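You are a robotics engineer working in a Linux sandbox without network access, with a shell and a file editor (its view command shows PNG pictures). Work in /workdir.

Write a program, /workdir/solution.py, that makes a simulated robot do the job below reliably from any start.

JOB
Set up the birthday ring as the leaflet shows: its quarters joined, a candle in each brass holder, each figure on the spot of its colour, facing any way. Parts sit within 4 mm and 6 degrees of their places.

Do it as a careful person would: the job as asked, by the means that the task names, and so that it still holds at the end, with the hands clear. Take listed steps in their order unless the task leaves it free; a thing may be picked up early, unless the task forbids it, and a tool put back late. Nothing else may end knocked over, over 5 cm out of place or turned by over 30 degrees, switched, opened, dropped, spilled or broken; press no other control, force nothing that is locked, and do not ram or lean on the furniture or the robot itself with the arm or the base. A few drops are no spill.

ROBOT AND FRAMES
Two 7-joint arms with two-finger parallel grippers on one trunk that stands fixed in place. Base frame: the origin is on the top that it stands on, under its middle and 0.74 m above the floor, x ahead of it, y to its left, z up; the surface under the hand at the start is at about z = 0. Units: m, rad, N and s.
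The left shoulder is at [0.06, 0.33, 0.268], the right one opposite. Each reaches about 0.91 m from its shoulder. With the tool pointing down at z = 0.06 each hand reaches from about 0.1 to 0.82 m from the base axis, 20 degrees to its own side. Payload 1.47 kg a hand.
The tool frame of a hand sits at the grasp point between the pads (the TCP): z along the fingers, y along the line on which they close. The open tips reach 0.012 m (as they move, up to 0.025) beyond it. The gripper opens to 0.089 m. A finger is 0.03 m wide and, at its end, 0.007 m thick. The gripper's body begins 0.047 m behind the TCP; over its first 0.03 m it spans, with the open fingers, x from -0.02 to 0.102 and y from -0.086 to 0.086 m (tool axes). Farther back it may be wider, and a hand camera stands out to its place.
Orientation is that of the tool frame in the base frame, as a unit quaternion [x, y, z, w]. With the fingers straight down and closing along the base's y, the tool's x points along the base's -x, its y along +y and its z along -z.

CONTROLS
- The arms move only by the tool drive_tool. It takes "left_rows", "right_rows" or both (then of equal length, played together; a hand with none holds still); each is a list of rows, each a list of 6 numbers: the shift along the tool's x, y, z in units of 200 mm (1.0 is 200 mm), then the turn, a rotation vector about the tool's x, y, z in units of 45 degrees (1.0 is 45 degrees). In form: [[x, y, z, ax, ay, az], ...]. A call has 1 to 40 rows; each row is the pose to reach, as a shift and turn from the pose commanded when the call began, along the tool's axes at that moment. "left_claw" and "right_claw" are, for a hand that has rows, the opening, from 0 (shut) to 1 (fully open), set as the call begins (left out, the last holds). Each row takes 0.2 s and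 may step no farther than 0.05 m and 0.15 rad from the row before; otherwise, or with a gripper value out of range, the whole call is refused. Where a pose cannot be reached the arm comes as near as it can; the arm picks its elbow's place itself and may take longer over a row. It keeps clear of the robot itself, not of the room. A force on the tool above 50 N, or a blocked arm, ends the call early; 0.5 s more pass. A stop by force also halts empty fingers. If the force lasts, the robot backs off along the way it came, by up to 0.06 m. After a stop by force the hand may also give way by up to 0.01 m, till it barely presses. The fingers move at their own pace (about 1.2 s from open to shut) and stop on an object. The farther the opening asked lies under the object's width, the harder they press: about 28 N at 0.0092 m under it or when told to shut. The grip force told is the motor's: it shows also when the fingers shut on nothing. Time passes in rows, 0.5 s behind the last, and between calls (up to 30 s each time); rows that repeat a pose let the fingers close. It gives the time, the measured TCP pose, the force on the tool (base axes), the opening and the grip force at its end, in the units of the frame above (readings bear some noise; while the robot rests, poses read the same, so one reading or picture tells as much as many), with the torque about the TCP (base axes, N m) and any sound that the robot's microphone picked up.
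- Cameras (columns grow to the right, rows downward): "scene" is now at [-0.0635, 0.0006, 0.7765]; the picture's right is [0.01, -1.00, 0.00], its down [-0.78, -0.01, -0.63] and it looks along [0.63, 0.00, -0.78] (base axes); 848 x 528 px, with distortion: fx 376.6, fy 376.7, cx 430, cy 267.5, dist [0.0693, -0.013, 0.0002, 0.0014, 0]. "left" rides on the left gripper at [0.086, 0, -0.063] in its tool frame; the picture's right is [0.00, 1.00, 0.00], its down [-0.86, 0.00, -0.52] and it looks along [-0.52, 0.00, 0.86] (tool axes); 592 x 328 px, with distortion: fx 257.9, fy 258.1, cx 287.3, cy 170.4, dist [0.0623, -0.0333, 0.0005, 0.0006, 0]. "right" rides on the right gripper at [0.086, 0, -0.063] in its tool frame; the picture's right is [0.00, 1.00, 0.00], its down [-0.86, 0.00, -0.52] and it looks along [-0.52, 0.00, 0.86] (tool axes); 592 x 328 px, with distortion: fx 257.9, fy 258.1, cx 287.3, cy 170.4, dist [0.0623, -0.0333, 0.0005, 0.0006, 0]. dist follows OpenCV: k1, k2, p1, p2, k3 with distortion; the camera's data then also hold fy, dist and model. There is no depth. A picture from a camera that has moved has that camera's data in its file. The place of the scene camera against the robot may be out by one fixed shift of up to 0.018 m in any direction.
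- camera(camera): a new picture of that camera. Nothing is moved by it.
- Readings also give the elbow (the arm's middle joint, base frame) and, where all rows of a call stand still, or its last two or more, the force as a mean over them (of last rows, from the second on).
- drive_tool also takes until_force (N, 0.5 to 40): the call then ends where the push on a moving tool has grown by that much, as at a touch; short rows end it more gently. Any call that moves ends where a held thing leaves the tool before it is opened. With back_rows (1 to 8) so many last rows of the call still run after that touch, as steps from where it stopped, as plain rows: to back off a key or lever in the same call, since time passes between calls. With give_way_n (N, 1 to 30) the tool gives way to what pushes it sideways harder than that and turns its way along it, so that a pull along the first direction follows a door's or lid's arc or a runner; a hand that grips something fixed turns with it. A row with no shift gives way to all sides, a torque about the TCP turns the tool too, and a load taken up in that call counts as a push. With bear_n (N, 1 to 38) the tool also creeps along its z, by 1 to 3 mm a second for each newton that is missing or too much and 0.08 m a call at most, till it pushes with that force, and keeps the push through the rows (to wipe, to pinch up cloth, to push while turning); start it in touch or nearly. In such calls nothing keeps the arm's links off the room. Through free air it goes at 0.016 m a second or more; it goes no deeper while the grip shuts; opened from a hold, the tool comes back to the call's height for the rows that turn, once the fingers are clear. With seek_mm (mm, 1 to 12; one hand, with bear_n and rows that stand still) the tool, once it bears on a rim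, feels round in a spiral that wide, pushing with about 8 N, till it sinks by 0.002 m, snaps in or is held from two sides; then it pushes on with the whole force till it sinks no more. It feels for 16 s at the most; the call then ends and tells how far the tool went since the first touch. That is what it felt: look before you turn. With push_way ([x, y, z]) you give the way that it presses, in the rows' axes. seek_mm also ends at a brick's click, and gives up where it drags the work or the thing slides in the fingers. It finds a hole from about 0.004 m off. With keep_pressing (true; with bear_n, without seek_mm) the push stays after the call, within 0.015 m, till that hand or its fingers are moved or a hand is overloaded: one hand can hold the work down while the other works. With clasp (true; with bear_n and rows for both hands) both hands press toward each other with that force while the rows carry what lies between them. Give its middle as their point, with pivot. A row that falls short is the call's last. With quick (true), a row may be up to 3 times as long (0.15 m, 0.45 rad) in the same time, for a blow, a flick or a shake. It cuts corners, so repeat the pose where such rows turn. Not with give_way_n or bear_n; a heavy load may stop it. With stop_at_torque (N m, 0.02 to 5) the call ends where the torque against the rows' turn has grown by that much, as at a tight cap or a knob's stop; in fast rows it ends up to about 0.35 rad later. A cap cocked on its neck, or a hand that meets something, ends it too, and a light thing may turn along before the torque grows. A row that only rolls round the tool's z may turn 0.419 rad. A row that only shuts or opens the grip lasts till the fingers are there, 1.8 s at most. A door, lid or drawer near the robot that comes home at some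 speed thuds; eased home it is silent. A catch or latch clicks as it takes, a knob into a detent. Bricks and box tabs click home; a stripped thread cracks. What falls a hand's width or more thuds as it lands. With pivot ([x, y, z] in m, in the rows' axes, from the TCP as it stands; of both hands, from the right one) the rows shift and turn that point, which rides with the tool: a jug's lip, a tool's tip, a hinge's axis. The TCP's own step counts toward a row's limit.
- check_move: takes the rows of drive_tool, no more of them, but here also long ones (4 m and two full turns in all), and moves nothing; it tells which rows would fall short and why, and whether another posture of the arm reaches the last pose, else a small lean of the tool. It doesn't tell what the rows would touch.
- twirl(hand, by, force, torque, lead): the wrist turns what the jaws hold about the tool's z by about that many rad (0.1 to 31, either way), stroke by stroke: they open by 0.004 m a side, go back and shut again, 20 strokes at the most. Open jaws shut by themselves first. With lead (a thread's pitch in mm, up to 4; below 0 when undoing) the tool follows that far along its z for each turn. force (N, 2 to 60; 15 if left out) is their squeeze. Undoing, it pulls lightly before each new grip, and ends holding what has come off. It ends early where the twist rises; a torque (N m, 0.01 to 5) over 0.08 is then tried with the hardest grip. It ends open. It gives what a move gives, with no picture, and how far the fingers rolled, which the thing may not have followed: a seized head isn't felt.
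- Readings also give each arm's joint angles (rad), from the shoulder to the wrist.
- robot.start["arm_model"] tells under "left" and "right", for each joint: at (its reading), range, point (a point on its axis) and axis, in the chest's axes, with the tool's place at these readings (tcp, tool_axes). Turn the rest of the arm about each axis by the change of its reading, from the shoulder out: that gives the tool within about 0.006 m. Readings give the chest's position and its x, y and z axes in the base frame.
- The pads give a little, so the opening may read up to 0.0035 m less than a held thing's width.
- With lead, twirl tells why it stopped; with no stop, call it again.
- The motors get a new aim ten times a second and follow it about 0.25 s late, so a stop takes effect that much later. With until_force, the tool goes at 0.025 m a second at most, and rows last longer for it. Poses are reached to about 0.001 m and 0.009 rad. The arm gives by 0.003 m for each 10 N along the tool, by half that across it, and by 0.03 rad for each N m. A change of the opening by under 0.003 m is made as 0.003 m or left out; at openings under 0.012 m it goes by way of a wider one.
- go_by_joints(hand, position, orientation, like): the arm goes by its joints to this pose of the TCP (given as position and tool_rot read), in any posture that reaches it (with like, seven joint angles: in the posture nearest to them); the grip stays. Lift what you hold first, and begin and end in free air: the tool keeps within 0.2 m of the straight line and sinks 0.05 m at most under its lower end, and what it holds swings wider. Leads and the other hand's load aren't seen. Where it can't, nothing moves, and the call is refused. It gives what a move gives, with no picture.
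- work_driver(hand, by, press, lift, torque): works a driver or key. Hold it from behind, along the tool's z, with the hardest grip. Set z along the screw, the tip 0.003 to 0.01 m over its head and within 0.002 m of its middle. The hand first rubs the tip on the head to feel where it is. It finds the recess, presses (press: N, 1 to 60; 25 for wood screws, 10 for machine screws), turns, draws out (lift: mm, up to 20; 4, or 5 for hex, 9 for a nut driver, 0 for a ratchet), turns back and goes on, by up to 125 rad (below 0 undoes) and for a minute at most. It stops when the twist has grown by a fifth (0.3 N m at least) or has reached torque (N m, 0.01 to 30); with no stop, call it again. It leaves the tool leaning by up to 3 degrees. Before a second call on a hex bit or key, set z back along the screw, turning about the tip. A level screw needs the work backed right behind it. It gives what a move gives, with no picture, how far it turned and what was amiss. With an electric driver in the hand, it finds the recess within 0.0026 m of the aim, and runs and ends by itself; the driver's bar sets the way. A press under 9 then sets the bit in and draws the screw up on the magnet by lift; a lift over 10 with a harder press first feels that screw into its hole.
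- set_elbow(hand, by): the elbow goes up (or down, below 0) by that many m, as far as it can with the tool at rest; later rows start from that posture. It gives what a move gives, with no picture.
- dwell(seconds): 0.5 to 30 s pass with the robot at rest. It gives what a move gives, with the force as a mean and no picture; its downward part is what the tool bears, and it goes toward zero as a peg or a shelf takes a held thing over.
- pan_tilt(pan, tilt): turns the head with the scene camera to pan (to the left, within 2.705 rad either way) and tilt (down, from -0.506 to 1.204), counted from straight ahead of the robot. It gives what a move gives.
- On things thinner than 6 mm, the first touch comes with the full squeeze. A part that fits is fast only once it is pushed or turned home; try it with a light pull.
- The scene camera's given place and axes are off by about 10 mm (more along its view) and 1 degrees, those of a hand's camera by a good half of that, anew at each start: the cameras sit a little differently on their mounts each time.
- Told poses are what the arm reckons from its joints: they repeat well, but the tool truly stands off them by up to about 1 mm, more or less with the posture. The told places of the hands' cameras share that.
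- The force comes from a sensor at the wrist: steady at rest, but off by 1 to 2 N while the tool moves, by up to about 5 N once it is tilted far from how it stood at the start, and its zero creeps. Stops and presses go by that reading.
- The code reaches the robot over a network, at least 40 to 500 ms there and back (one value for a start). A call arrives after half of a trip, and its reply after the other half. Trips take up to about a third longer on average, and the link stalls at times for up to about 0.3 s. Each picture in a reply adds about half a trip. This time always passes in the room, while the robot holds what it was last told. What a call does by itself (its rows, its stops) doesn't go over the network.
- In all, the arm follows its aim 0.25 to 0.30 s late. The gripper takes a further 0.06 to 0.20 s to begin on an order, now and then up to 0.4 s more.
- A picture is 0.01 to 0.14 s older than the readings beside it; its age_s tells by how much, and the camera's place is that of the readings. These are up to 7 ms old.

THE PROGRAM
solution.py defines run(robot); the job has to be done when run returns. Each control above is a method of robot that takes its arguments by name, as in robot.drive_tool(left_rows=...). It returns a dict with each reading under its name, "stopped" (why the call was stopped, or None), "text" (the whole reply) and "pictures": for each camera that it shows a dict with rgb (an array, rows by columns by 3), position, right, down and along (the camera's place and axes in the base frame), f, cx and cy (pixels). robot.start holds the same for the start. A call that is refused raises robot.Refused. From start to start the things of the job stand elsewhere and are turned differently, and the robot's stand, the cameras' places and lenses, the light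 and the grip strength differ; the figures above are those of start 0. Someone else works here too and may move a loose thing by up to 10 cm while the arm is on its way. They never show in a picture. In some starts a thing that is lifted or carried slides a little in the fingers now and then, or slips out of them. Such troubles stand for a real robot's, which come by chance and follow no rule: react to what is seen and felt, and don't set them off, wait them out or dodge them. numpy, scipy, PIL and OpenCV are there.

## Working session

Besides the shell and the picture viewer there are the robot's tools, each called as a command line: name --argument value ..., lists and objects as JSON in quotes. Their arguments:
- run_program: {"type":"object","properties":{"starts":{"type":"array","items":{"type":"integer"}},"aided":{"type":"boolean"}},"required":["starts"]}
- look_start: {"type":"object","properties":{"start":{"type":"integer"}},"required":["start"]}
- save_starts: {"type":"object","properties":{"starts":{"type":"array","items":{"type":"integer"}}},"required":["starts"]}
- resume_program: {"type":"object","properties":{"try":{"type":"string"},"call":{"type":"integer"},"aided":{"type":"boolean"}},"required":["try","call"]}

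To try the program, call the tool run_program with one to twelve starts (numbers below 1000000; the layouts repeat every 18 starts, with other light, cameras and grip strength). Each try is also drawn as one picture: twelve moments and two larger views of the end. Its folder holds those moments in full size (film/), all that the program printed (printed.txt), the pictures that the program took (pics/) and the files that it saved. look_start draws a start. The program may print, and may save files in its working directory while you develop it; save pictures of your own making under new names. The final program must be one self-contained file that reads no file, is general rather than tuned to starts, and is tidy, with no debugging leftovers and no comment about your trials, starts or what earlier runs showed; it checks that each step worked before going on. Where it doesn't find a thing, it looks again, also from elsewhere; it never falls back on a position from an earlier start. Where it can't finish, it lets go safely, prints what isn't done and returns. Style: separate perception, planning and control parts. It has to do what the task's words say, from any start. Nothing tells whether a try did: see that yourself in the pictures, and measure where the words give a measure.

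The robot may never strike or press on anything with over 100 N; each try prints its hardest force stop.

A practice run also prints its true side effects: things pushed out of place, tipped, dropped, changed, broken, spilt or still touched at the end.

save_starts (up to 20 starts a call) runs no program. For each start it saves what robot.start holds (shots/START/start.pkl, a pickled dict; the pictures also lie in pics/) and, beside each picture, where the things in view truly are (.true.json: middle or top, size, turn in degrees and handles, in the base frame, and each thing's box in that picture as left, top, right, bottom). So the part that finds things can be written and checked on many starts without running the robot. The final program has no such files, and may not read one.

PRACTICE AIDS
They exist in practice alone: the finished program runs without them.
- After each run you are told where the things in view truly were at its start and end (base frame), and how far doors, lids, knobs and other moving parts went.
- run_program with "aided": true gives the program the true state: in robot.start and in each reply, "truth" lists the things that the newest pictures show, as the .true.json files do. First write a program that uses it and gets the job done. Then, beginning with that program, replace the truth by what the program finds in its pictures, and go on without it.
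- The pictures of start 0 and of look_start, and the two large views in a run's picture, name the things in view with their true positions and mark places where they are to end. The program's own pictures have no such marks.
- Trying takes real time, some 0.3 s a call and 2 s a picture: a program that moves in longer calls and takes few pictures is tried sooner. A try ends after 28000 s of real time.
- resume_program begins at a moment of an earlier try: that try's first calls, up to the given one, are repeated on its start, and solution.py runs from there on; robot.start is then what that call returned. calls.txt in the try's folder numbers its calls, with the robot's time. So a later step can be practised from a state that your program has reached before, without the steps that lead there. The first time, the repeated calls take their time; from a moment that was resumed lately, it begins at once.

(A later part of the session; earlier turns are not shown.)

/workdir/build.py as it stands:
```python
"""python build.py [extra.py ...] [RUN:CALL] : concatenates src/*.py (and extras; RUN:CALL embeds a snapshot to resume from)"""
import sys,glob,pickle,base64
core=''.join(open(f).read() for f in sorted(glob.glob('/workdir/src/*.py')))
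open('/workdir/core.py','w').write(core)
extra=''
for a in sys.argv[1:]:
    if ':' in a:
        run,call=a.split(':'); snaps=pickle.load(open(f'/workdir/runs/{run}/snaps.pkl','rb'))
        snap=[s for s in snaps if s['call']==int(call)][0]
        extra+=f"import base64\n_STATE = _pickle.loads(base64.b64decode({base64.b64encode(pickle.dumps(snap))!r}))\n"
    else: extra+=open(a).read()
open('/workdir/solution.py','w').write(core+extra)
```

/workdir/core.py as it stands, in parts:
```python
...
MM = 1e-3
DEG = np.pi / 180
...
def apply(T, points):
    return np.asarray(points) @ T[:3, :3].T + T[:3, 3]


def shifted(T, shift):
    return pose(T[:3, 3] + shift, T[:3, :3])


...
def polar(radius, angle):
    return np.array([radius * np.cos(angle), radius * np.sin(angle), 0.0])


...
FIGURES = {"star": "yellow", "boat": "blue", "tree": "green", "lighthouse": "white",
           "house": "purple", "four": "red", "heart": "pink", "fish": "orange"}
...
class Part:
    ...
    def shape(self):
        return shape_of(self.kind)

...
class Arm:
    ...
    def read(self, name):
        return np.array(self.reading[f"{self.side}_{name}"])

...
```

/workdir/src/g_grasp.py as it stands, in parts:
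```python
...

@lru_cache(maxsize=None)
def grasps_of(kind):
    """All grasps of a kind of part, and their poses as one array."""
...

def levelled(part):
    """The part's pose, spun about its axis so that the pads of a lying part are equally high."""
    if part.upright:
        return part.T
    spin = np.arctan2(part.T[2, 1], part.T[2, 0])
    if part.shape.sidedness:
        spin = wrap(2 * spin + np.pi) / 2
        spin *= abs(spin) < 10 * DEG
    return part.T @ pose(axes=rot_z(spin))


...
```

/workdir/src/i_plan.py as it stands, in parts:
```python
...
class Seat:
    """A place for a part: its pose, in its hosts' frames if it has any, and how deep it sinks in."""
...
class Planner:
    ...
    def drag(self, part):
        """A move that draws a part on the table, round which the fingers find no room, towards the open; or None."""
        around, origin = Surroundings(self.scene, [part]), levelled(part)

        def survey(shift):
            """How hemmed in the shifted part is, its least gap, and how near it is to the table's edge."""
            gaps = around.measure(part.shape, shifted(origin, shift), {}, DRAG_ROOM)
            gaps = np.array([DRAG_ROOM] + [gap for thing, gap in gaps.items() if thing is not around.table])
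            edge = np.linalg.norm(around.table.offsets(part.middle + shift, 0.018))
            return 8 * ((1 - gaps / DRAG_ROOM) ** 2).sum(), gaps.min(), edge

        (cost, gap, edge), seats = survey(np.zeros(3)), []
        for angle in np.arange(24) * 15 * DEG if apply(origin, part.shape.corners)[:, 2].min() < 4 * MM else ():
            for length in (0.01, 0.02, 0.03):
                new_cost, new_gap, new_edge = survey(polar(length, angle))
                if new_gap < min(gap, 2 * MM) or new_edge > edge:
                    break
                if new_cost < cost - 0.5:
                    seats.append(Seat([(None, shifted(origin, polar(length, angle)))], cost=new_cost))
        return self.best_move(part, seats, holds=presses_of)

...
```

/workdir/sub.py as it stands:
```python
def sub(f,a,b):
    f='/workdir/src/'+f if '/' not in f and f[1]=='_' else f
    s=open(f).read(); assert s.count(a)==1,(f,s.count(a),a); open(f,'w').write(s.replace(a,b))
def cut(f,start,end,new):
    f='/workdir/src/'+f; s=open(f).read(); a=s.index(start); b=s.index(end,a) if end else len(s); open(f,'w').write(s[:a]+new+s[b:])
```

View /workdir/v/e1.png

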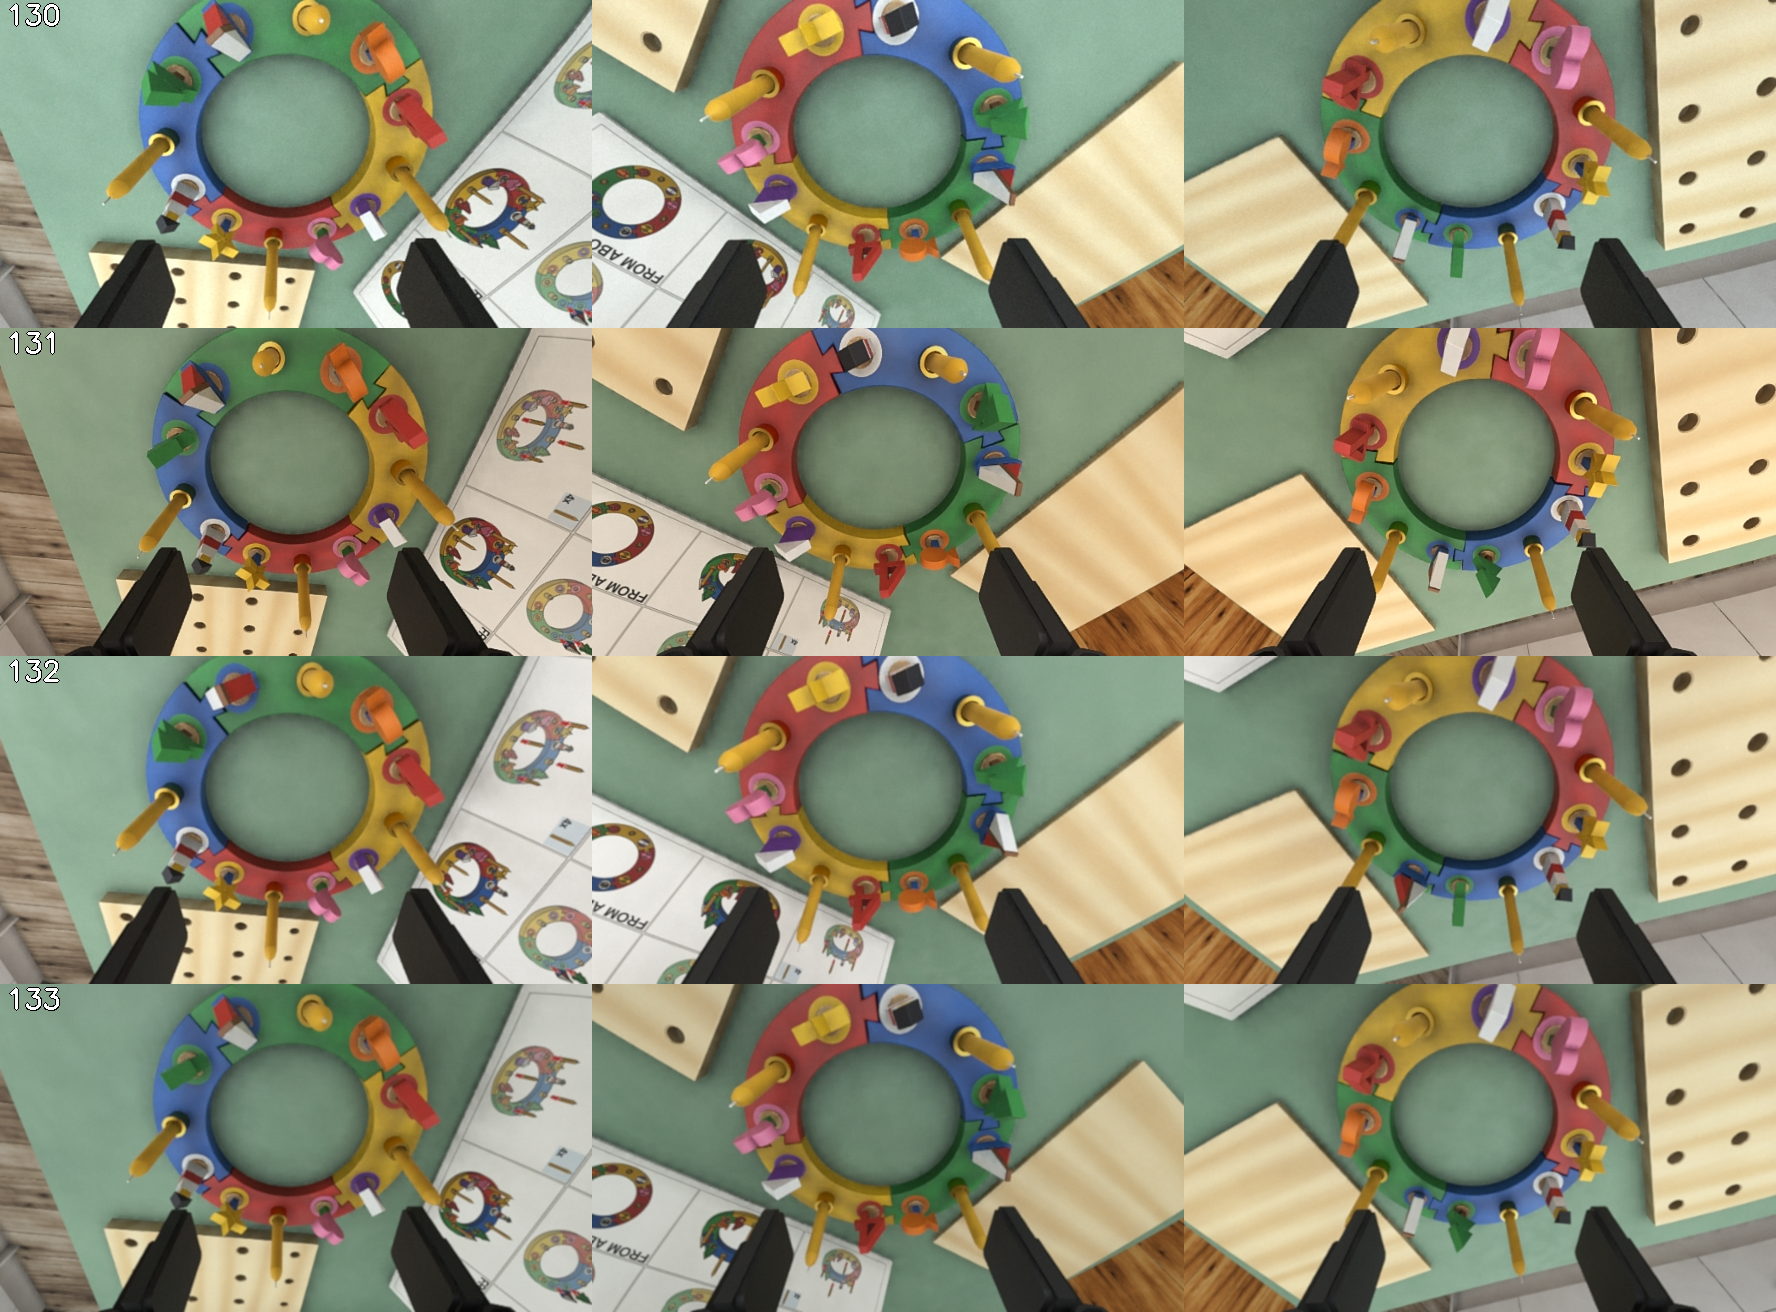

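View /workdir/v/e2.png

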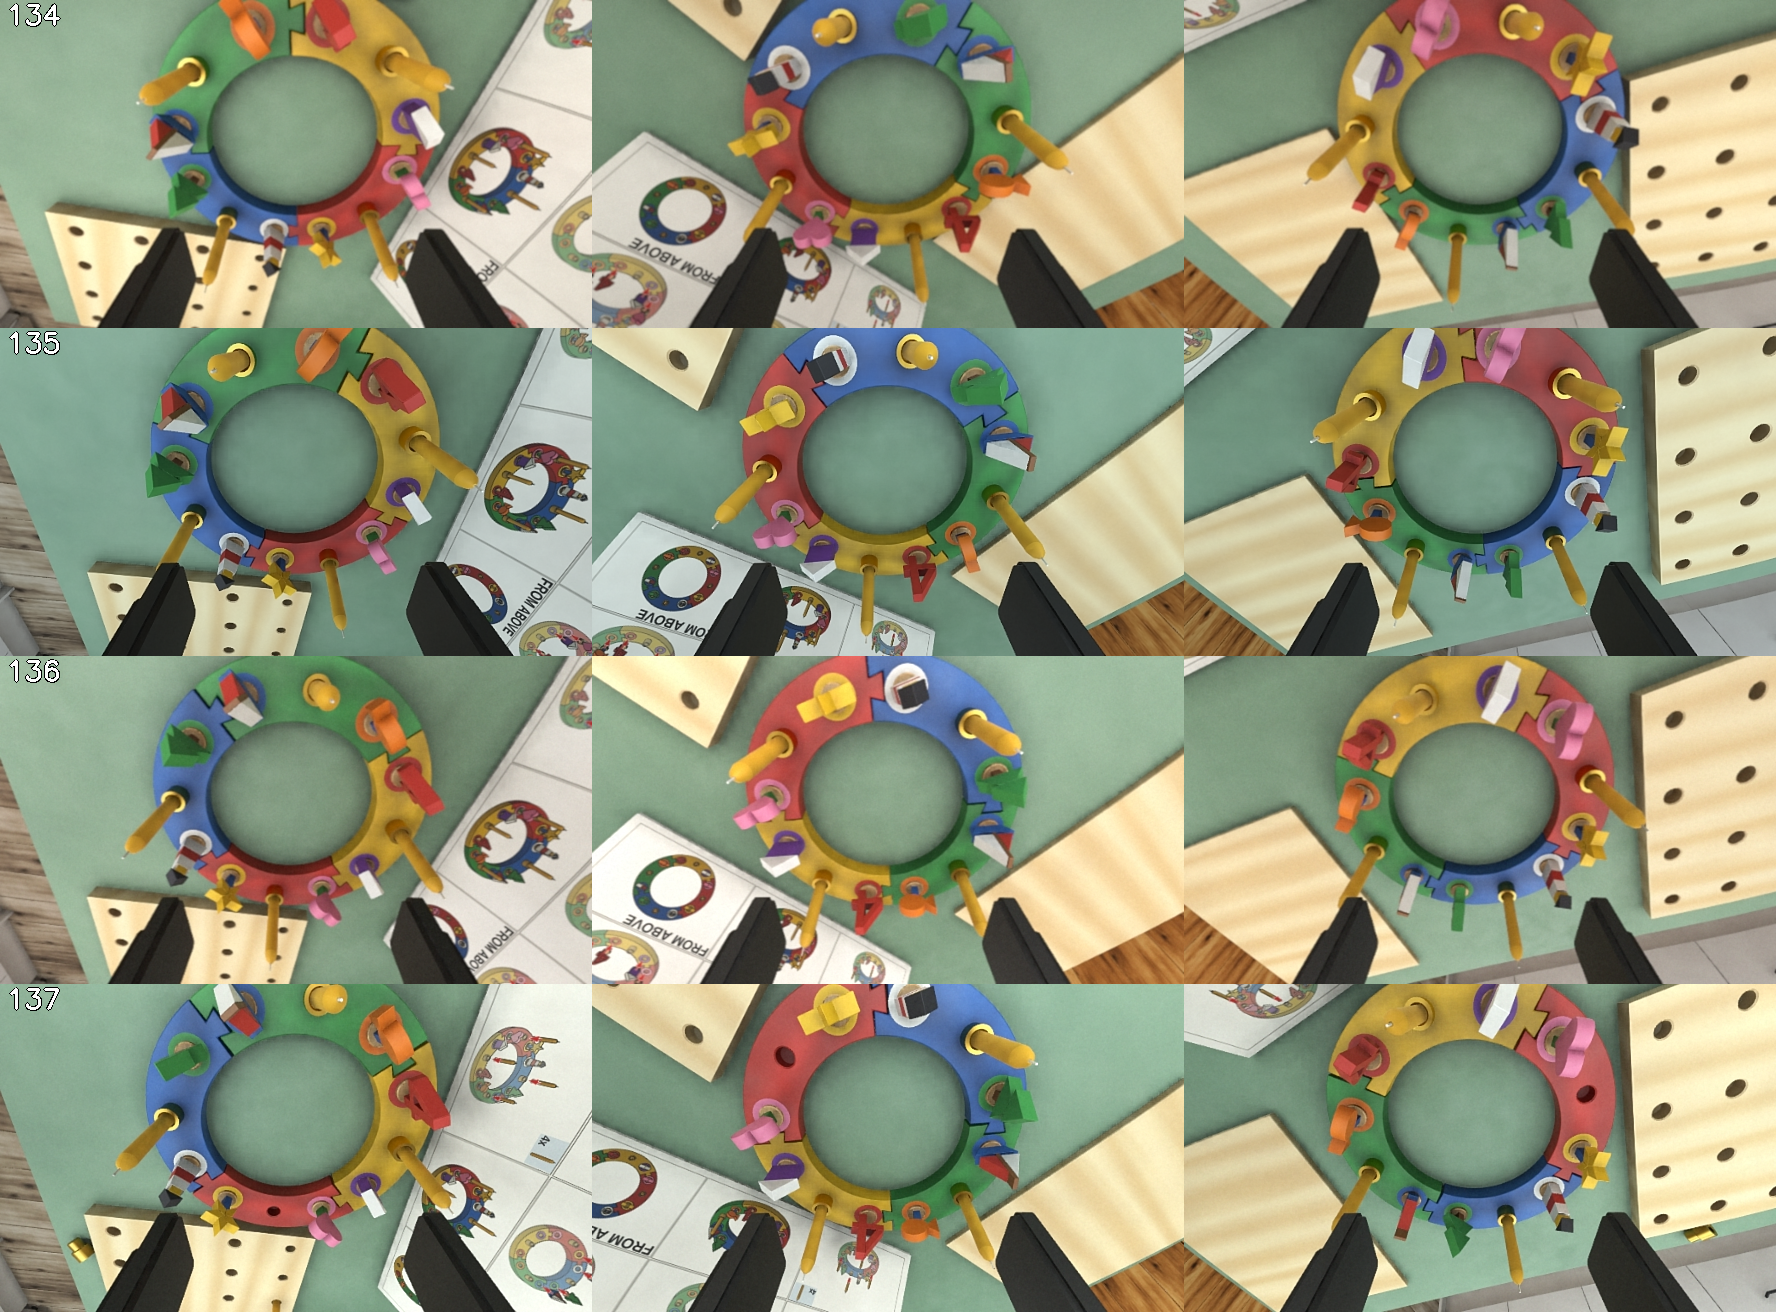

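View /workdir/v/e3.png

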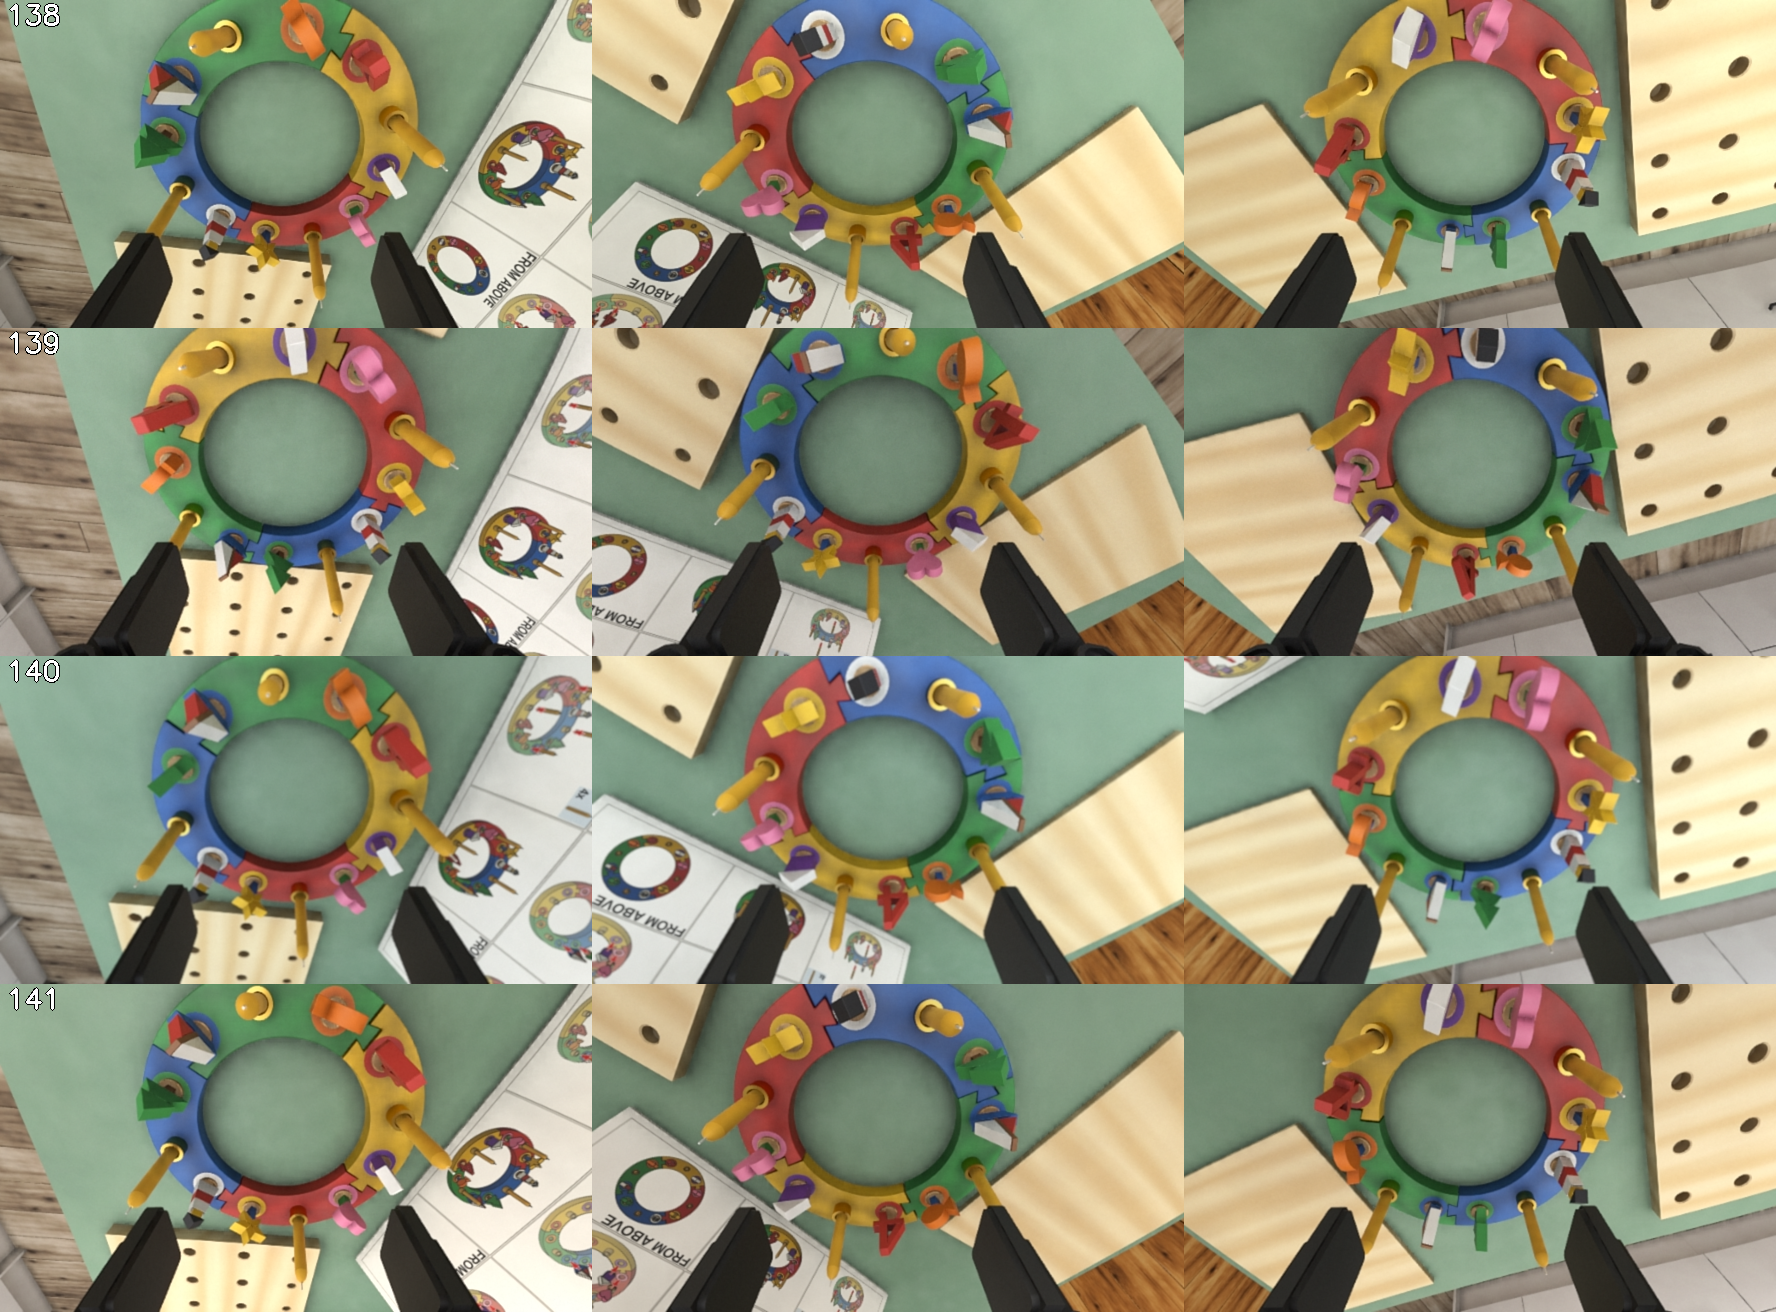

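```bash
cd /workdir && diff bak/src12/g_grasp.py bak/g_grasp_pinches.py; cat x_drag.py; nproc; sed -n 1,200p src/h_space.py
```

```text
25a26,40
> @dataclass
> class Pinch:
>     """A way to pinch a part: where, along which line, up to which width and at what cost.
> 
>     The hand may come at any of the pitches about the line, in degrees, and its tips may
>     pass the point by any of the depths, in mm, each of which has a cost of its own.
>     """
>     point: np.ndarray
>     line: np.ndarray
>     width: float
>     cost: float
>     depths: dict
>     pitches: tuple = range(-150, 151, 10)
> 
> 
27,28c42,43
<     """Ways to pinch a part: the point, the line of closing, the greatest width and a cost."""
<     x, y, _ = np.eye(3)
---
>     """The pinches of a kind of part; those by the peg and from end to end free one that lies against a wall."""
>     x, y, z = np.eye(3)
30,33c45,48
<         return [(polar(RING_MIDDLE, degrees * DEG) + 10 * MM * UP, polar(1, degrees * DEG), 0.053,
<                  abs(degrees) / 15) for degrees in (0, -10, 10, -20, 20, -30, 30)]
<     if kind == "holder":
<         return [(22.5 * MM * UP, y, 0.023, 0)]
---
>         return [Pinch(polar(RING_MIDDLE, degrees * DEG) + 10 * MM * z, polar(1, degrees * DEG), 0.053,
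>                       abs(degrees) / 15, {6: 0, 3.5: 0.6, -1.5: 2}, range(-40, 41, 10))
>                 for degrees in (0, -10, 10, -20, 20, -30, 30)]
>     deep, across = {13: 0, 7: 0.3, 3.5: 0.8}, (-110, -100, -90, -80, -70, 70, 80, 90, 100, 110)
35,38c50,58
<         return [(height * MM * UP, y, 0.014, cost) for height, cost in ((55, 0), (72, 0.5), (38, 0.5))]
<     corners = shape_of(kind).corners
<     widest = corners[np.abs(corners[:, 0]) > np.abs(corners[:, 0]).max() - 0.7 * MM, 2].mean()
<     return [(44 * MM * UP, y, FIGURE_THICKNESS + 2 * MM, 0), (max(widest, 27 * MM) * UP, x, 0.05, 1.5)]
---
>         return [Pinch(height * MM * z, y, 0.014, cost, deep) for height, cost in ((55, 0), (72, 0.5), (38, 0.5), (10, 3))]
>     shape = shape_of(kind)
>     last_resorts = [Pinch(6 * MM * z, x if shape.sidedness else y, 0.016, 3, {3.5: 0}, across),
>                     Pinch(shape.middle[2] * z, z, 0.077, 3, {3.5: 0, 0: 0.5}, across if shape.sidedness else (0,))]
>     if kind == "holder":
>         return [Pinch(22.5 * MM * z, y, 0.023, 0, {6: 0, 3.5: 0.6}), *last_resorts]
>     widest = shape.corners[np.abs(shape.corners[:, 0]) > np.abs(shape.corners[:, 0]).max() - 0.7 * MM, 2].mean()
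>     return [Pinch(44 * MM * z, y, FIGURE_THICKNESS + 2 * MM, 0, deep),
>             Pinch(max(widest, 27 * MM) * z, x, 0.05, 1.5, deep), *last_resorts]
45,62c65,80
<     pitches = range(-40, 41, 10) if kind in QUARTERS else range(-150, 151, 10)
<     depths = ({6: 0, 3.5: 0.6, -1.5: 2} if kind in QUARTERS else {6: 0, 3.5: 0.6} if kind == "holder"
<               else {13: 0, 7: 0.3, 3.5: 0.8})
<     for (point, line, most, cost), pitch, depth, aside in itertools.product(
<             pinches_of(kind), pitches, depths, (0, -10, 10)):
<         ahead = rotation(line * pitch * DEG) @ -UP
<         axes = np.c_[np.cross(line, ahead), line, ahead]
<         local = (shape.edge_points - point) @ axes + np.array([aside, 0, -depth]) * MM
<         between = local[(np.abs(local[:, 0]) < PAD_HALF_WIDTH) & (np.abs(local[:, 2] + 0.0195) < 0.0195), 1]
<         if len(between) == 0 or np.ptp(between) > most or (aside and kind in QUARTERS):
<             continue
<         width, middle = np.ptp(between), (between.min() + between.max()) / 2
<         origin = point + axes @ (-aside * MM, middle, depth * MM - fingertip_reach(width))
<         for flip in (0, np.pi) if shape.sidedness else (0,):
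<             grasp = Grasp(pose(origin, axes @ rot_z(flip)), width, cost + depths[depth] + 0.06 * abs(aside))
<             if grasp.hand.distance(apply(inverse(grasp.T), shape.probes)) > 2 * MM:
<                 grasps += [Grasp(pose(axes=rot_z(spin * DEG)) @ grasp.T, width, grasp.cost)
<                            for spin in range(0, 1 if shape.sidedness else 360, 15)]
---
>     for pinch in pinches_of(kind):
>         for pitch, depth, aside in itertools.product(pinch.pitches, pinch.depths, (0, -10, 10)):
>             ahead = rotation(pinch.line * pitch * DEG) @ (polar(1, 0) if pinch.line[2] else -UP)
>             axes = np.c_[np.cross(pinch.line, ahead), pinch.line, ahead]
>             local = (shape.edge_points - pinch.point) @ axes + np.array([aside, 0, -depth]) * MM
>             between = local[(np.abs(local[:, 0]) < PAD_HALF_WIDTH) & (np.abs(local[:, 2] + 0.0195) < 0.0195), 1]
>             if len(between) == 0 or np.ptp(between) > pinch.width or (aside and kind in QUARTERS):
>                 continue
>             width, middle = np.ptp(between), (between.min() + between.max()) / 2
>             origin = pinch.point + axes @ (-aside * MM, middle, depth * MM - fingertip_reach(width))
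>             cost = pinch.cost + pinch.depths[depth] + 0.06 * abs(aside)
>             for flip in (0, np.pi) if shape.sidedness or pinch.line[2] else (0,):
>                 grasp = Grasp(pose(origin, axes @ rot_z(flip)), width, cost)
>                 if grasp.hand.distance(apply(inverse(grasp.T), shape.probes)) > 2 * MM:
>                     grasps += [Grasp(pose(axes=rot_z(spin * DEG)) @ grasp.T, width, cost)
>                                for spin in range(0, 1 if shape.sidedness else 360, 15)]
def _exp(job):
    _restore(job); sc=job.scene
    lying=[p for p in sc.parts if not p.upright]
    _p('lying',[(p.kind,p.middle) for p in lying])
    for p in lying:
        for rel in ((0,90,180,270,315,135) if p.kind!="holder" else (90,270,315)):
            if p.T is None: _p('RES lost'); break
            axis=np.arctan2(p.T[1,2],p.T[0,2]); o=levelled(p); around=Surroundings(sc,[p]); m=None
            for extra in (0,180):
                sh=polar(0.025,axis+(rel+extra)*DEG)
                gaps=[g for s in (0.5,1) for t,g in around.measure(p.shape,shifted(o,s*sh),{}).items() if t.kind!='table']
                if min(gaps)>0.002 and np.linalg.norm(around.table.offsets(p.middle+sh,0.04))==0:
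                    m=job.planner.best_move(p,[Seat([(None,shifted(o,sh))])],holds=presses_of)
                    if m and not m.blockers: break
                    m=None
            if not m: _p('RES no move',p.kind,rel); continue
            before=p.middle; job.attempt(m); job.find_lost()
            if p.T is not None: _p('RES',p.kind,rel+extra,'wanted',_m(sh*1000),'got',_m((p.middle-before)*1000),'turn',round(wrap(np.arctan2(p.T[1,2],p.T[0,2])-axis)/DEG),'tilt',round(tilt_of(p.T)/DEG))
Job.build=_exp
2


# =============================================================================
# Planning: free space
# =============================================================================

LEAST_GAP = 1.5 * MM
FOREARM_ROOM, ELBOW_ROOM = 0.068, 0.013
BLOCKER_COST = 8
# What is let fall within this distance of the table's edge may go over it.
BRINK = 0.08


class Surroundings:
    """Distances from a moving shape to the things of a scene."""

    def __init__(self, scene, without=()):
        self.table = scene.furniture["table"]
        things = scene.things(without)
        self.fixed = [(thing, inverse(thing.T)) for thing in things if thing.kind in FURNITURE]
        self.parts = [thing for thing in things if thing.kind not in FURNITURE]
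        self.points = [apply(part.T, part.shape.probes) for part in self.parts]
        self.middles = np.array([part.middle for part in self.parts]).reshape(-1, 3)
        self.radii = np.array([part.shape.radius for part in self.parts])

    def measure(self, shape, T, gaps, far=0.02, only_loose=False):
        """Lowers each thing's entry in gaps to its distance from the shape."""
        local, found = inverse(T), {}
        near = shape.solid_distances(apply(local, self.middles)).min(1) < self.radii + far
        for index in np.flatnonzero(near):
            if not (only_loose and self.parts[index].placed):
                found[self.parts[index]] = shape.distance(apply(local, self.points[index]), far)
        if not only_loose:
            points = apply(T, shape.probes)
            found[self.table] = points[:, 2].min()
            for thing, own in self.fixed:
                found[thing] = thing.shape.distance(apply(own, points), far)
        for thing, gap in found.items():
            gaps[thing] = min(gap, gaps.get(thing, far))
        return gaps

    def measure_arm(self, kinematics, joints, gaps):
        """Lowers the furniture's entries in gaps to their distances from an arm's links."""
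        upper_arm, forearm = kinematics.links(joints)
        for thing, own in self.fixed:
            gap = thing.shape.box_distance(apply(own, forearm)) - FOREARM_ROOM
            if thing.kind == "leaflet":
                edges = apply(inverse(upper_arm) @ thing.T, thing.shape.probes)
                gap = min(gap, upper_arm_shape().distance(edges) - kinematics.margin)
            gaps[thing] = min(gap, gaps.get(thing, gap))
        return gaps

    def elbow_room(self, kinematics, joints):
        """How far an arm's links are from the furniture; far below nil if the joints are strained."""
        if joints is None or not kinematics.at_ease(joints, 0.2):
            return -1
        return min(self.measure_arm(kinematics, joints, {}).values())

    def posture(self, kinematics, T):
        """The joints for a pose, with the elbow swung aside if the furniture is near; None if there are none."""
        plain = kinematics.posture(T)
        if plain is None or self.elbow_room(kinematics, plain) >= ELBOW_ROOM:
            return plain
        rolled = [kinematics.rolled(T, plain, plain[2] + roll) for roll in (0, -0.3, 0.3, -0.6, 0.6)]
        return max(rolled, key=lambda joints: min(self.elbow_room(kinematics, joints), ELBOW_ROOM) // MM)


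def crowding(gaps, wish):
    """The cost of coming nearer to things than wished, and the loose parts that would be hit."""
    cost, blockers = 0, []
    for thing, gap in gaps.items():
        if gap >= LEAST_GAP:
            cost += (0.3 if thing.kind == "table" else 2) * max(0, 1 - gap / wish) ** 2
        elif thing.kind in FURNITURE or thing.placed:
            return np.inf, []
        else:
            cost += BLOCKER_COST * (1.5 if thing.kind == "candle" else 1)
            blockers.append(thing)
    return cost, blockers


def elbow_cost(room):
    """The cost of bringing an arm's links near the furniture; it is steep, as their shape is only roughly known."""
    return 7 * max(0, 1 - room / ELBOW_ROOM) ** 2 if room > LEAST_GAP else np.inf


@dataclass
class Access:
    """Tool poses from where a part is taken or released out into the open, and the arm's joints there."""
    way: list
    posture: np.ndarray
    cost: float
    blockers: list


def find_access(around, kinematics, tool, grasp, shape, budget=np.inf):
    """The cheapest way into a tool pose and out again, with the part or without; None if too dear."""
    def measure(T, gaps, lifted):
        around.measure(grasp.hand, T, gaps)
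        if lifted:
            near = around.measure(shape, T @ inverse(grasp.T), {})
            gaps.update({thing: min(gap + 3 * MM, gaps.get(thing, 1)) for thing, gap in near.items()})
        return crowding(gaps, 8 * MM)[0] < budget

    def play(T):
        """The room between the empty hand and the part where that rests."""
        return grasp.hand.distance(apply(inverse(T) @ tool @ inverse(grasp.T), shape.probes))

    first, gaps = [shifted(tool, rise * UP) for rise in (0, 0.012, 0.024)], {}
    if not measure(tool, gaps, False):
        return None
    joints = around.posture(kinematics, tool)
    if joints is None:
        return None
    room = around.elbow_room(kinematics, joints)
    if not (elbow_cost(room) < budget and measure(first[1], gaps, False) and measure(first[2], gaps, True)):
        return None
    home, inward = polar(-0.3, kinematics.heading(tool[:3, 3])), -unit(around.table.offsets(tool[:3, 3], BRINK))
    best = None
    for extra, direction in ((0, UP + inward), (0, UP + inward / 2), (0, UP),
                             (0.1, UP - tool[:3, 2]), (0.2, UP + home), (0.2, -tool[:3, 2]))[0 if inward.any() else 2:]:
        way, along = first + [shifted(first[-1], unit(direction) * 0.018 * k) for k in (1, 2, 3, 4)], dict(gaps)
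        extra += 8 * np.linalg.norm(around.table.offsets(way[-1][:3, 3], BRINK))
        if best and best.cost <= crowding(gaps, 8 * MM)[0] + elbow_cost(room) + extra:
            continue
        if min(map(play, line(way[2], way[-1], 6 * MM))) < min(play(way[2]), FINGER_PLAY) - 0.5 * MM:
            continue
        top = kinematics.solve(way[-1], joints)
        extra += elbow_cost(min(room, around.elbow_room(kinematics, top)))
        if extra < budget and all(measure(T, along, True) for T in way[3:]):
            cost, blockers = crowding(along, 8 * MM)
            if cost + extra < (best.cost if best else budget):
                best = Access(way, top, cost + extra, blockers)
    return best


def find_route(around, kinematics, start, end, carried):
    """Postures that lead from one to another clear of the scene, with the joints moving evenly; or None.

    carried lists the shapes that move along, each with its pose in the tool frame.
    """
    def measure(joints, gaps):
        tool = kinematics.forward(joints)[0]
        for shape, local in carried:
            around.measure(shape, tool @ local, gaps)
        return around.measure_arm(kinematics, joints, gaps)

    def raised(joints, height):
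        """The posture with the arm tipped back at the shoulder till the tool is about so high."""
        tool = kinematics.forward(joints)[0][:3, 3]
        return joints - np.eye(7)[1] * max(0, height - tool[2]) / np.linalg.norm(tool - kinematics.shoulder)

    def cost_of(corners):
        gaps = {}
        for first, last in zip([start] + corners, corners):
            for joints in kinematics.between(first, last, 0.025):
                measure(joints, gaps)
            cost, blockers = crowding(gaps, 18 * MM)
            if blockers or cost >= best[0]:
                return np.inf
        return cost

    hub = (start[0] + end[0]) / 2, 0.15, 0, 1.75, 0, 1.25
    detours = [[]] + [[raised(start, height), raised(end, height)] for height in (0.16, 0.2, 0.25, 0.3)]
    for height in (0.2, 0, 0.3):
        turning = [np.r_[hub, joints[6]] for joints in (start, end)]
        detours.append([raised(start, height), *turning, raised(end, height)])
    best = np.inf, None
    for index, corners in enumerate(detours):
        if best[0] <= 0.15 * (index + 1):
            break
        best = min(best, (cost_of(corners + [end]) + 0.15 * index, corners + [end]), key=lambda pair: pair[0])
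    return best[1]


def find_viewpoints(around, kinematics, view, point, count):
    """Tool poses from which a camera, of which a view is given, sees a point from several sides."""
    heading, found = kinematics.heading(point), []
    for roll in np.arange(-140, 141, 20) * DEG:
        for height, back in ((0.15, 0), (0.19, 0), (0.16, 0.05), (0.2, 0.09), (0.2, -0.07), (0.26, 0.15)):
            T = pose(np.r_[point[:2], height] - polar(back, heading), tool_axes(heading + roll))
            joints = around.posture(kinematics, T) if view.would_frame(T, point) else None
            if (elbow_cost(around.elbow_room(kinematics, joints)) < 1
                    and min(around.measure(hand_shape(89), T, {}).values()) > 0.015):
                found.append(T)
                break
    picks = np.unique((np.arange(count) + 0.5) * len(found) // count) if found else []
    return [found[int(index)] for index in picks]


class Floor:
    """A map of the level places on the table and on the quarters' board, and of the room round them."""
    CELL = 4 * MM

    def __init__(self, scene, without=(), keep_off=NOWHERE):
        self.corner = WORK_AREA[0, :2] - 0.02
        size = np.int32((WORK_AREA[1, :2] + 0.02 - self.corner) / self.CELL)
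        self.level = np.full(size, -1, np.float32)
        levels = {"table": 0, "quarter board": BOARD_HEIGHT}
        for thing in sorted([scene.furniture["table"], *scene.things(without)],
```

```bash
cd /workdir && python - <<'E'
from sub import sub
sub('i_plan.py','''        (cost, gap, edge), seats = survey(np.zeros(3)), []
        for angle in np.arange(24) * 15 * DEG if apply(origin, part.shape.corners)[:, 2].min() < 4 * MM else ():
            for length in (0.01, 0.02, 0.03):
                new_cost, new_gap, new_edge = survey(polar(length, angle))
                if new_gap < min(gap, 2 * MM) or new_edge > edge:
                    break
                if new_cost < cost - 0.5:
                    seats.append(Seat([(None, shifted(origin, polar(length, angle)))], cost=new_cost))
        return''','''        if apply(origin, part.shape.corners)[:, 2].min() > 4 * MM:
            return None
        (cost, gap, edge), seats = survey(np.zeros(3)), []
        # A flat figure follows only where its body is pushed ahead of the fingertips.
        for degrees in (-15, 0, 15) if part.kind in FIGURES else range(0, 360, 15):
            for length in (0.01, 0.02, 0.03):
                shift = polar(length, np.arctan2(origin[1, 2], origin[0, 2]) + degrees * DEG)
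                new_cost, new_gap, new_edge = survey(shift)
                if new_gap < min(gap, 2 * MM) or new_edge > edge:
                    break
                if new_cost < cost - 0.5:
                    seats.append(Seat([(None, shifted(origin, shift))], cost=new_cost))
        return''')
E
python build.py && time python t50.py 0,2,7,11,12,30,31,34,35,36,37,42,53 1 figure v
```

```text
     four       l c5.3 (g0.6 p0.1 r0.0) w0 [0.724 0.21  0.041] az-91 lean5 -> [0.732 0.239 0.041] az-91 lean5 tilt95  out[-51.  -0.  75.]
     four       l c4.3 (g0.6 p0.0 r0.1) w0 [0.732 0.239 0.041] az-91 lean5 -> [0.738 0.258 0.041] az-91 lean5 tilt95  out[-51.  -0.  75.]
     four       l c8.9 (g2.4 p1.0 r0.0) w36 [0.738 0.295 0.029] az89 lean35 -> [ 0.51  -0.203  0.045] az-60 lean60 tilt0  out[-51.  -0.  75.] put-roll0.53
     four       r c0.8 (g0.0 p0.0 r0.0) w12 [ 0.52  -0.22   0.065] az30 lean0 -> [ 0.409 -0.082  0.062] az30 lean0 FINAL  out
0 123 ok 4 four [0.724 0.245 0.009] yaw89 peg board:8 8s
2 123 STUCK 0 tree [0.536 0.423 0.009] yaw-22 counter:17 peg board:3 5s
7 125 STUCK 0 four [0.477 0.144 0.009] yaw6 blue*:18 red*:3 star*:9 holder*:26 candle:19 peg board:5 2s
11 109 STUCK 0 boat [0.608 0.075 0.009] yaw-65 blue*:5 3s
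12 119 STUCK 0 lighthouse [0.529 0.063 0.009] yaw151 blue*:5 red*:5 star*:19 holder*:18 5s
30 109 STUCK 0 boat [0.546 0.047 0.009] yaw28 blue*:3 green*:8 holder*:11 3s
     fish       l c19.4 (g1.7 p0.8 r1.1) w0 [0.514 0.044 0.044] az-14 lean45 -> [0.504 0.044 0.044] az-14 lean45 tilt95  out pick-roll-1.12 put-roll-1.19
     fish       l c12.2 (g1.4 p0.3 r0.0) w0 [0.51  0.042 0.045] az-14 lean35 -> [0.49  0.042 0.045] az-14 lean35 tilt95  out
     fish       r c14.1 (g2.9 p2.0 r0.4) w40 [0.481 0.044 0.028] az-14 lean5 -> [ 0.557 -0.26   0.037] az0 lean5 tilt95  out
     fish       r c7.6 (g2.4 p1.0 r0.0) w40 [ 0.541 -0.26   0.037] az0 lean45 -> [ 0.497 -0.25   0.053] az30 lean50 tilt0  out
     fish       r c0.9 (g0.0 p0.0 r0.0) w12 [ 0.48  -0.26   0.065] az-60 lean0 -> [ 0.468 -0.105  0.061] az29 lean0 FINAL  out
31 117 ok 5 fish [0.514 0.044 0.01 ] yaw166 blue*:4 red*:14 star*:26 tree*:28 lighthouse*:25 holder*:13 10s
34 108 STUCK 0 star [0.516 0.057 0.01 ] yaw47 blue*:1 red*:2 holder*:26 2s
     tree       l c19.5 (g1.2 p0.9 r1.3) w0 [0.478 0.077 0.042] az1 lean25 -> [0.459 0.072 0.042] az1 lean25 tilt95  out
35 109 STUCK 1 tree [0.452 0.077 0.009] yaw-179 blue*:4 red*:7 star*:21 holder*:22 12s
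36 113 STUCK 0 boat [0.553 0.117 0.009] yaw-176 blue*:2 red*:6 star*:20 heart:27 holder*:8 peg board:29 2s
37 109 STUCK 0 four [0.486 0.097 0.009] yaw29 blue*:3 red*:7 star*:25 lighthouse*:-0 holder*:8 4s
     heart      r c7.3 (g0.6 p0.0 r0.0) w0 [ 0.672 -0.103  0.041] az4 lean5 -> [ 0.652 -0.099  0.041] az4 lean5 tilt95  out[-51.  -0.  75.]
42 109 STUCK 1 heart [ 0.642 -0.105  0.01 ] yaw-176 quarter board:2 6s
     star       r c16.0 (g0.6 p1.0 r0.3) w0 [0.448 0.046 0.041] az25 lean5 -> [0.458 0.048 0.041] az25 lean5 tilt95  out
53 122 STUCK 1 star [0.478 0.06  0.01 ] yaw25 blue*:15 red*:2 yellow*:27 holder*:17 3s
figure 11 of 13 2,7,11,12,30,34,35,36,37,42,53 67s
real	1m7.231s
user	1m7.081s
sys	0m0.097s
```

```bash
cd /workdir && cp -r src bak/src14 && python - <<'E'
a=open('bak/g_grasp_pinches.py').read(); b=open('src/g_grasp.py').read()
i=b.index('@lru_cache(maxsize=None)\ndef presses_of'); j=b.index('def levelled')
k=a.index('def levelled')
open('src/g_grasp.py','w').write(a[:k]+b[i:j]+a[k:])
E
python build.py && time python t50.py 0,2,7,11,12,30,31,34,35,36,37,42,53 1 figure v
```

```text
     four       l c11.7 (g3.0 p0.0 r0.0) w71 [0.724 0.246 0.024] az-1 lean5 -> [ 0.48  -0.001  0.024] az-180 lean5 tilt95  out[-51.  -0.  75.]
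     four       r c7.0 (g2.4 p0.2 r0.0) w36 [ 0.48  -0.005  0.029] az90 lean45 -> [ 0.514 -0.206  0.048] az45 lean50 tilt0  out
     four       r c0.9 (g0.0 p0.0 r0.0) w12 [ 0.5   -0.22   0.065] az-45 lean0 -> [ 0.409 -0.082  0.062] az30 lean0 FINAL  out
0 123 ok 3 four [0.724 0.245 0.009] yaw89 peg board:8 3s
2 123 STUCK 0 tree [0.536 0.423 0.009] yaw-22 counter:17 peg board:3 5s
     four       r c14.6 (g3.0 p3.1 r0.0) w71 [0.478 0.144 0.024] az96 lean5 -> [ 0.5   -0.001  0.024] az-0 lean5 tilt95  out
     four       r c7.2 (g2.4 p0.1 r0.2) w36 [ 0.5   -0.005  0.029] az90 lean45 -> [ 0.514 -0.206  0.048] az45 lean50 tilt0  out
     four       r c0.9 (g0.0 p0.0 r0.0) w12 [ 0.5   -0.22   0.065] az-45 lean0 -> [ 0.442 -0.098  0.062] az30 lean0 FINAL  out
7 125 ok 3 four [0.477 0.144 0.009] yaw6 blue*:18 red*:3 star*:9 holder*:26 candle:19 peg board:5 2s
     boat       l c11.5 (g3.0 p0.0 r0.0) w71 [0.608 0.073 0.024] az25 lean5 -> [0.46  0.019 0.024] az-0 lean5 tilt95  out
     boat       r c7.1 (g2.4 p0.1 r0.0) w40 [0.46  0.021 0.029] az90 lean45 -> [ 0.574 -0.254  0.042] az-45 lean50 tilt0  out
     boat       r c0.9 (g0.0 p0.0 r0.0) w12 [ 0.56  -0.24   0.065] az45 lean0 -> [ 0.564 -0.011  0.062] az31 lean0 FINAL  out
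11 109 ok 3 boat [0.608 0.075 0.009] yaw-65 blue*:5 3s
12 119 STUCK 0 lighthouse [0.529 0.063 0.009] yaw151 blue*:5 red*:5 star*:19 holder*:18 5s
     boat       r c12.1 (g3.6 p0.1 r0.0) w15 [0.512 0.029 0.034] az28 lean5 -> [ 0.423 -0.28   0.043] az0 lean5 tilt95  out
     boat       r c7.2 (g2.4 p0.7 r0.0) w40 [ 0.459 -0.28   0.038] az0 lean45 -> [ 0.481 -0.245  0.042] az15 lean50 tilt0  out
     boat       r c1.0 (g0.0 p0.0 r0.0) w12 [ 0.5   -0.24   0.065] az-75 lean0 -> [ 0.564 -0.011  0.062] az31 lean0 FINAL  out
30 109 ok 3 boat [0.546 0.047 0.009] yaw28 blue*:3 green*:8 holder*:11 3s
     fish       l c19.4 (g1.7 p0.8 r1.1) w0 [0.514 0.044 0.044] az-14 lean45 -> [0.504 0.044 0.044] az-14 lean45 tilt95  out pick-roll-1.12 put-roll-1.19
     fish       r c13.6 (g3.6 p0.9 r0.2) w53 [0.5   0.035 0.029] az76 lean5 -> [ 0.494 -0.252  0.038] az-45 lean5 tilt95  out
     fish       r c7.6 (g2.4 p1.0 r0.0) w40 [ 0.514 -0.246  0.037] az45 lean45 -> [ 0.481 -0.265  0.053] az15 lean50 tilt0  out
     fish       r c1.0 (g0.0 p0.0 r0.0) w12 [ 0.5   -0.26   0.065] az-75 lean0 -> [ 0.468 -0.105  0.061] az29 lean0 FINAL  out
31 117 ok 4 fish [0.514 0.044 0.01 ] yaw166 blue*:4 red*:14 star*:26 tree*:28 lighthouse*:25 holder*:13 7s
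     star       r c12.4 (g3.6 p0.0 r0.0) w15 [0.492 0.031 0.034] az47 lean5 -> [ 0.505 -0.3    0.043] az-0 lean5 tilt95  out
     star       r c7.7 (g2.9 p0.5 r0.0) w39 [ 0.562 -0.3    0.039] az-0 lean35 -> [ 0.518 -0.306  0.062] az15 lean60 tilt0  out
     star       r c1.0 (g0.0 p0.0 r0.0) w12 [ 0.54  -0.3    0.065] az-75 lean0 -> [0.503 0.112 0.062] az45 lean0 FINAL  out
34 108 ok 3 star [0.516 0.057 0.01 ] yaw47 blue*:1 red*:2 holder*:26 2s
     tree       l c13.6 (g3.6 p1.5 r0.0) w71 [0.45  0.067 0.024] az-89 lean5 -> [0.466 0.012 0.024] az-45 lean5 tilt95  out
     tree       r c7.3 (g2.4 p0.1 r0.4) w37 [0.462 0.022 0.029] az45 lean45 -> [ 0.574 -0.254  0.039] az-45 lean50 tilt0  out
     tree       r c0.9 (g0.0 p0.0 r0.0) w12 [ 0.56  -0.24   0.065] az45 lean0 -> [0.564 0.046 0.062] az30 lean0 FINAL  out
35 109 ok 3 tree [0.452 0.077 0.009] yaw-179 blue*:4 red*:7 star*:21 holder*:22 6s
     boat       l c12.8 (g3.6 p0.8 r0.0) w15 [0.594 0.12  0.032] az4 lean5 -> [0.509 0.029 0.032] az45 lean5 tilt95  out
     boat       r c7.1 (g2.4 p0.3 r0.0) w40 [0.481 0.001 0.029] az45 lean45 -> [ 0.514 -0.226  0.042] az45 lean50 tilt0  out
     boat       r c0.9 (g0.0 p0.0 r0.0) w12 [ 0.5   -0.24   0.065] az-45 lean0 -> [ 0.591 -0.031  0.062] az30 lean0 FINAL  out
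36 113 ok 3 boat [0.553 0.117 0.009] yaw-176 blue*:2 red*:6 star*:20 heart:27 holder*:8 peg board:29 2s
37 109 STUCK 0 four [0.486 0.097 0.009] yaw29 blue*:3 red*:7 star*:25 lighthouse*:-0 holder*:8 4s
     heart      r c12.6 (g3.0 p0.4 r0.3) w60 [ 0.641 -0.105  0.027] az94 lean5 -> [ 0.521 -0.239  0.036] az-45 lean5 tilt95  out[-51.  -0.  75.]
     heart      r c7.7 (g2.9 p0.5 r0.0) w38 [ 0.536 -0.224  0.04 ] az45 lean35 -> [ 0.498 -0.246  0.061] az15 lean60 tilt0  out
     heart      r c1.0 (g0.0 p0.0 r0.0) w12 [ 0.52  -0.24   0.065] az-75 lean0 -> [0.351 0.044 0.062] az45 lean0 FINAL  out
42 109 ok 3 heart [ 0.642 -0.105  0.01 ] yaw-176 quarter board:2 3s
     star       r c16.0 (g0.6 p1.0 r0.3) w0 [0.448 0.046 0.041] az25 lean5 -> [0.458 0.048 0.041] az25 lean5 tilt95  out
53 122 STUCK 1 star [0.478 0.06  0.01 ] yaw25 blue*:15 red*:2 yellow*:27 holder*:17 3s
figure 4 of 13 2,12,37,53 50s
real	0m50.558s
user	0m51.851s
sys	0m0.094s
```

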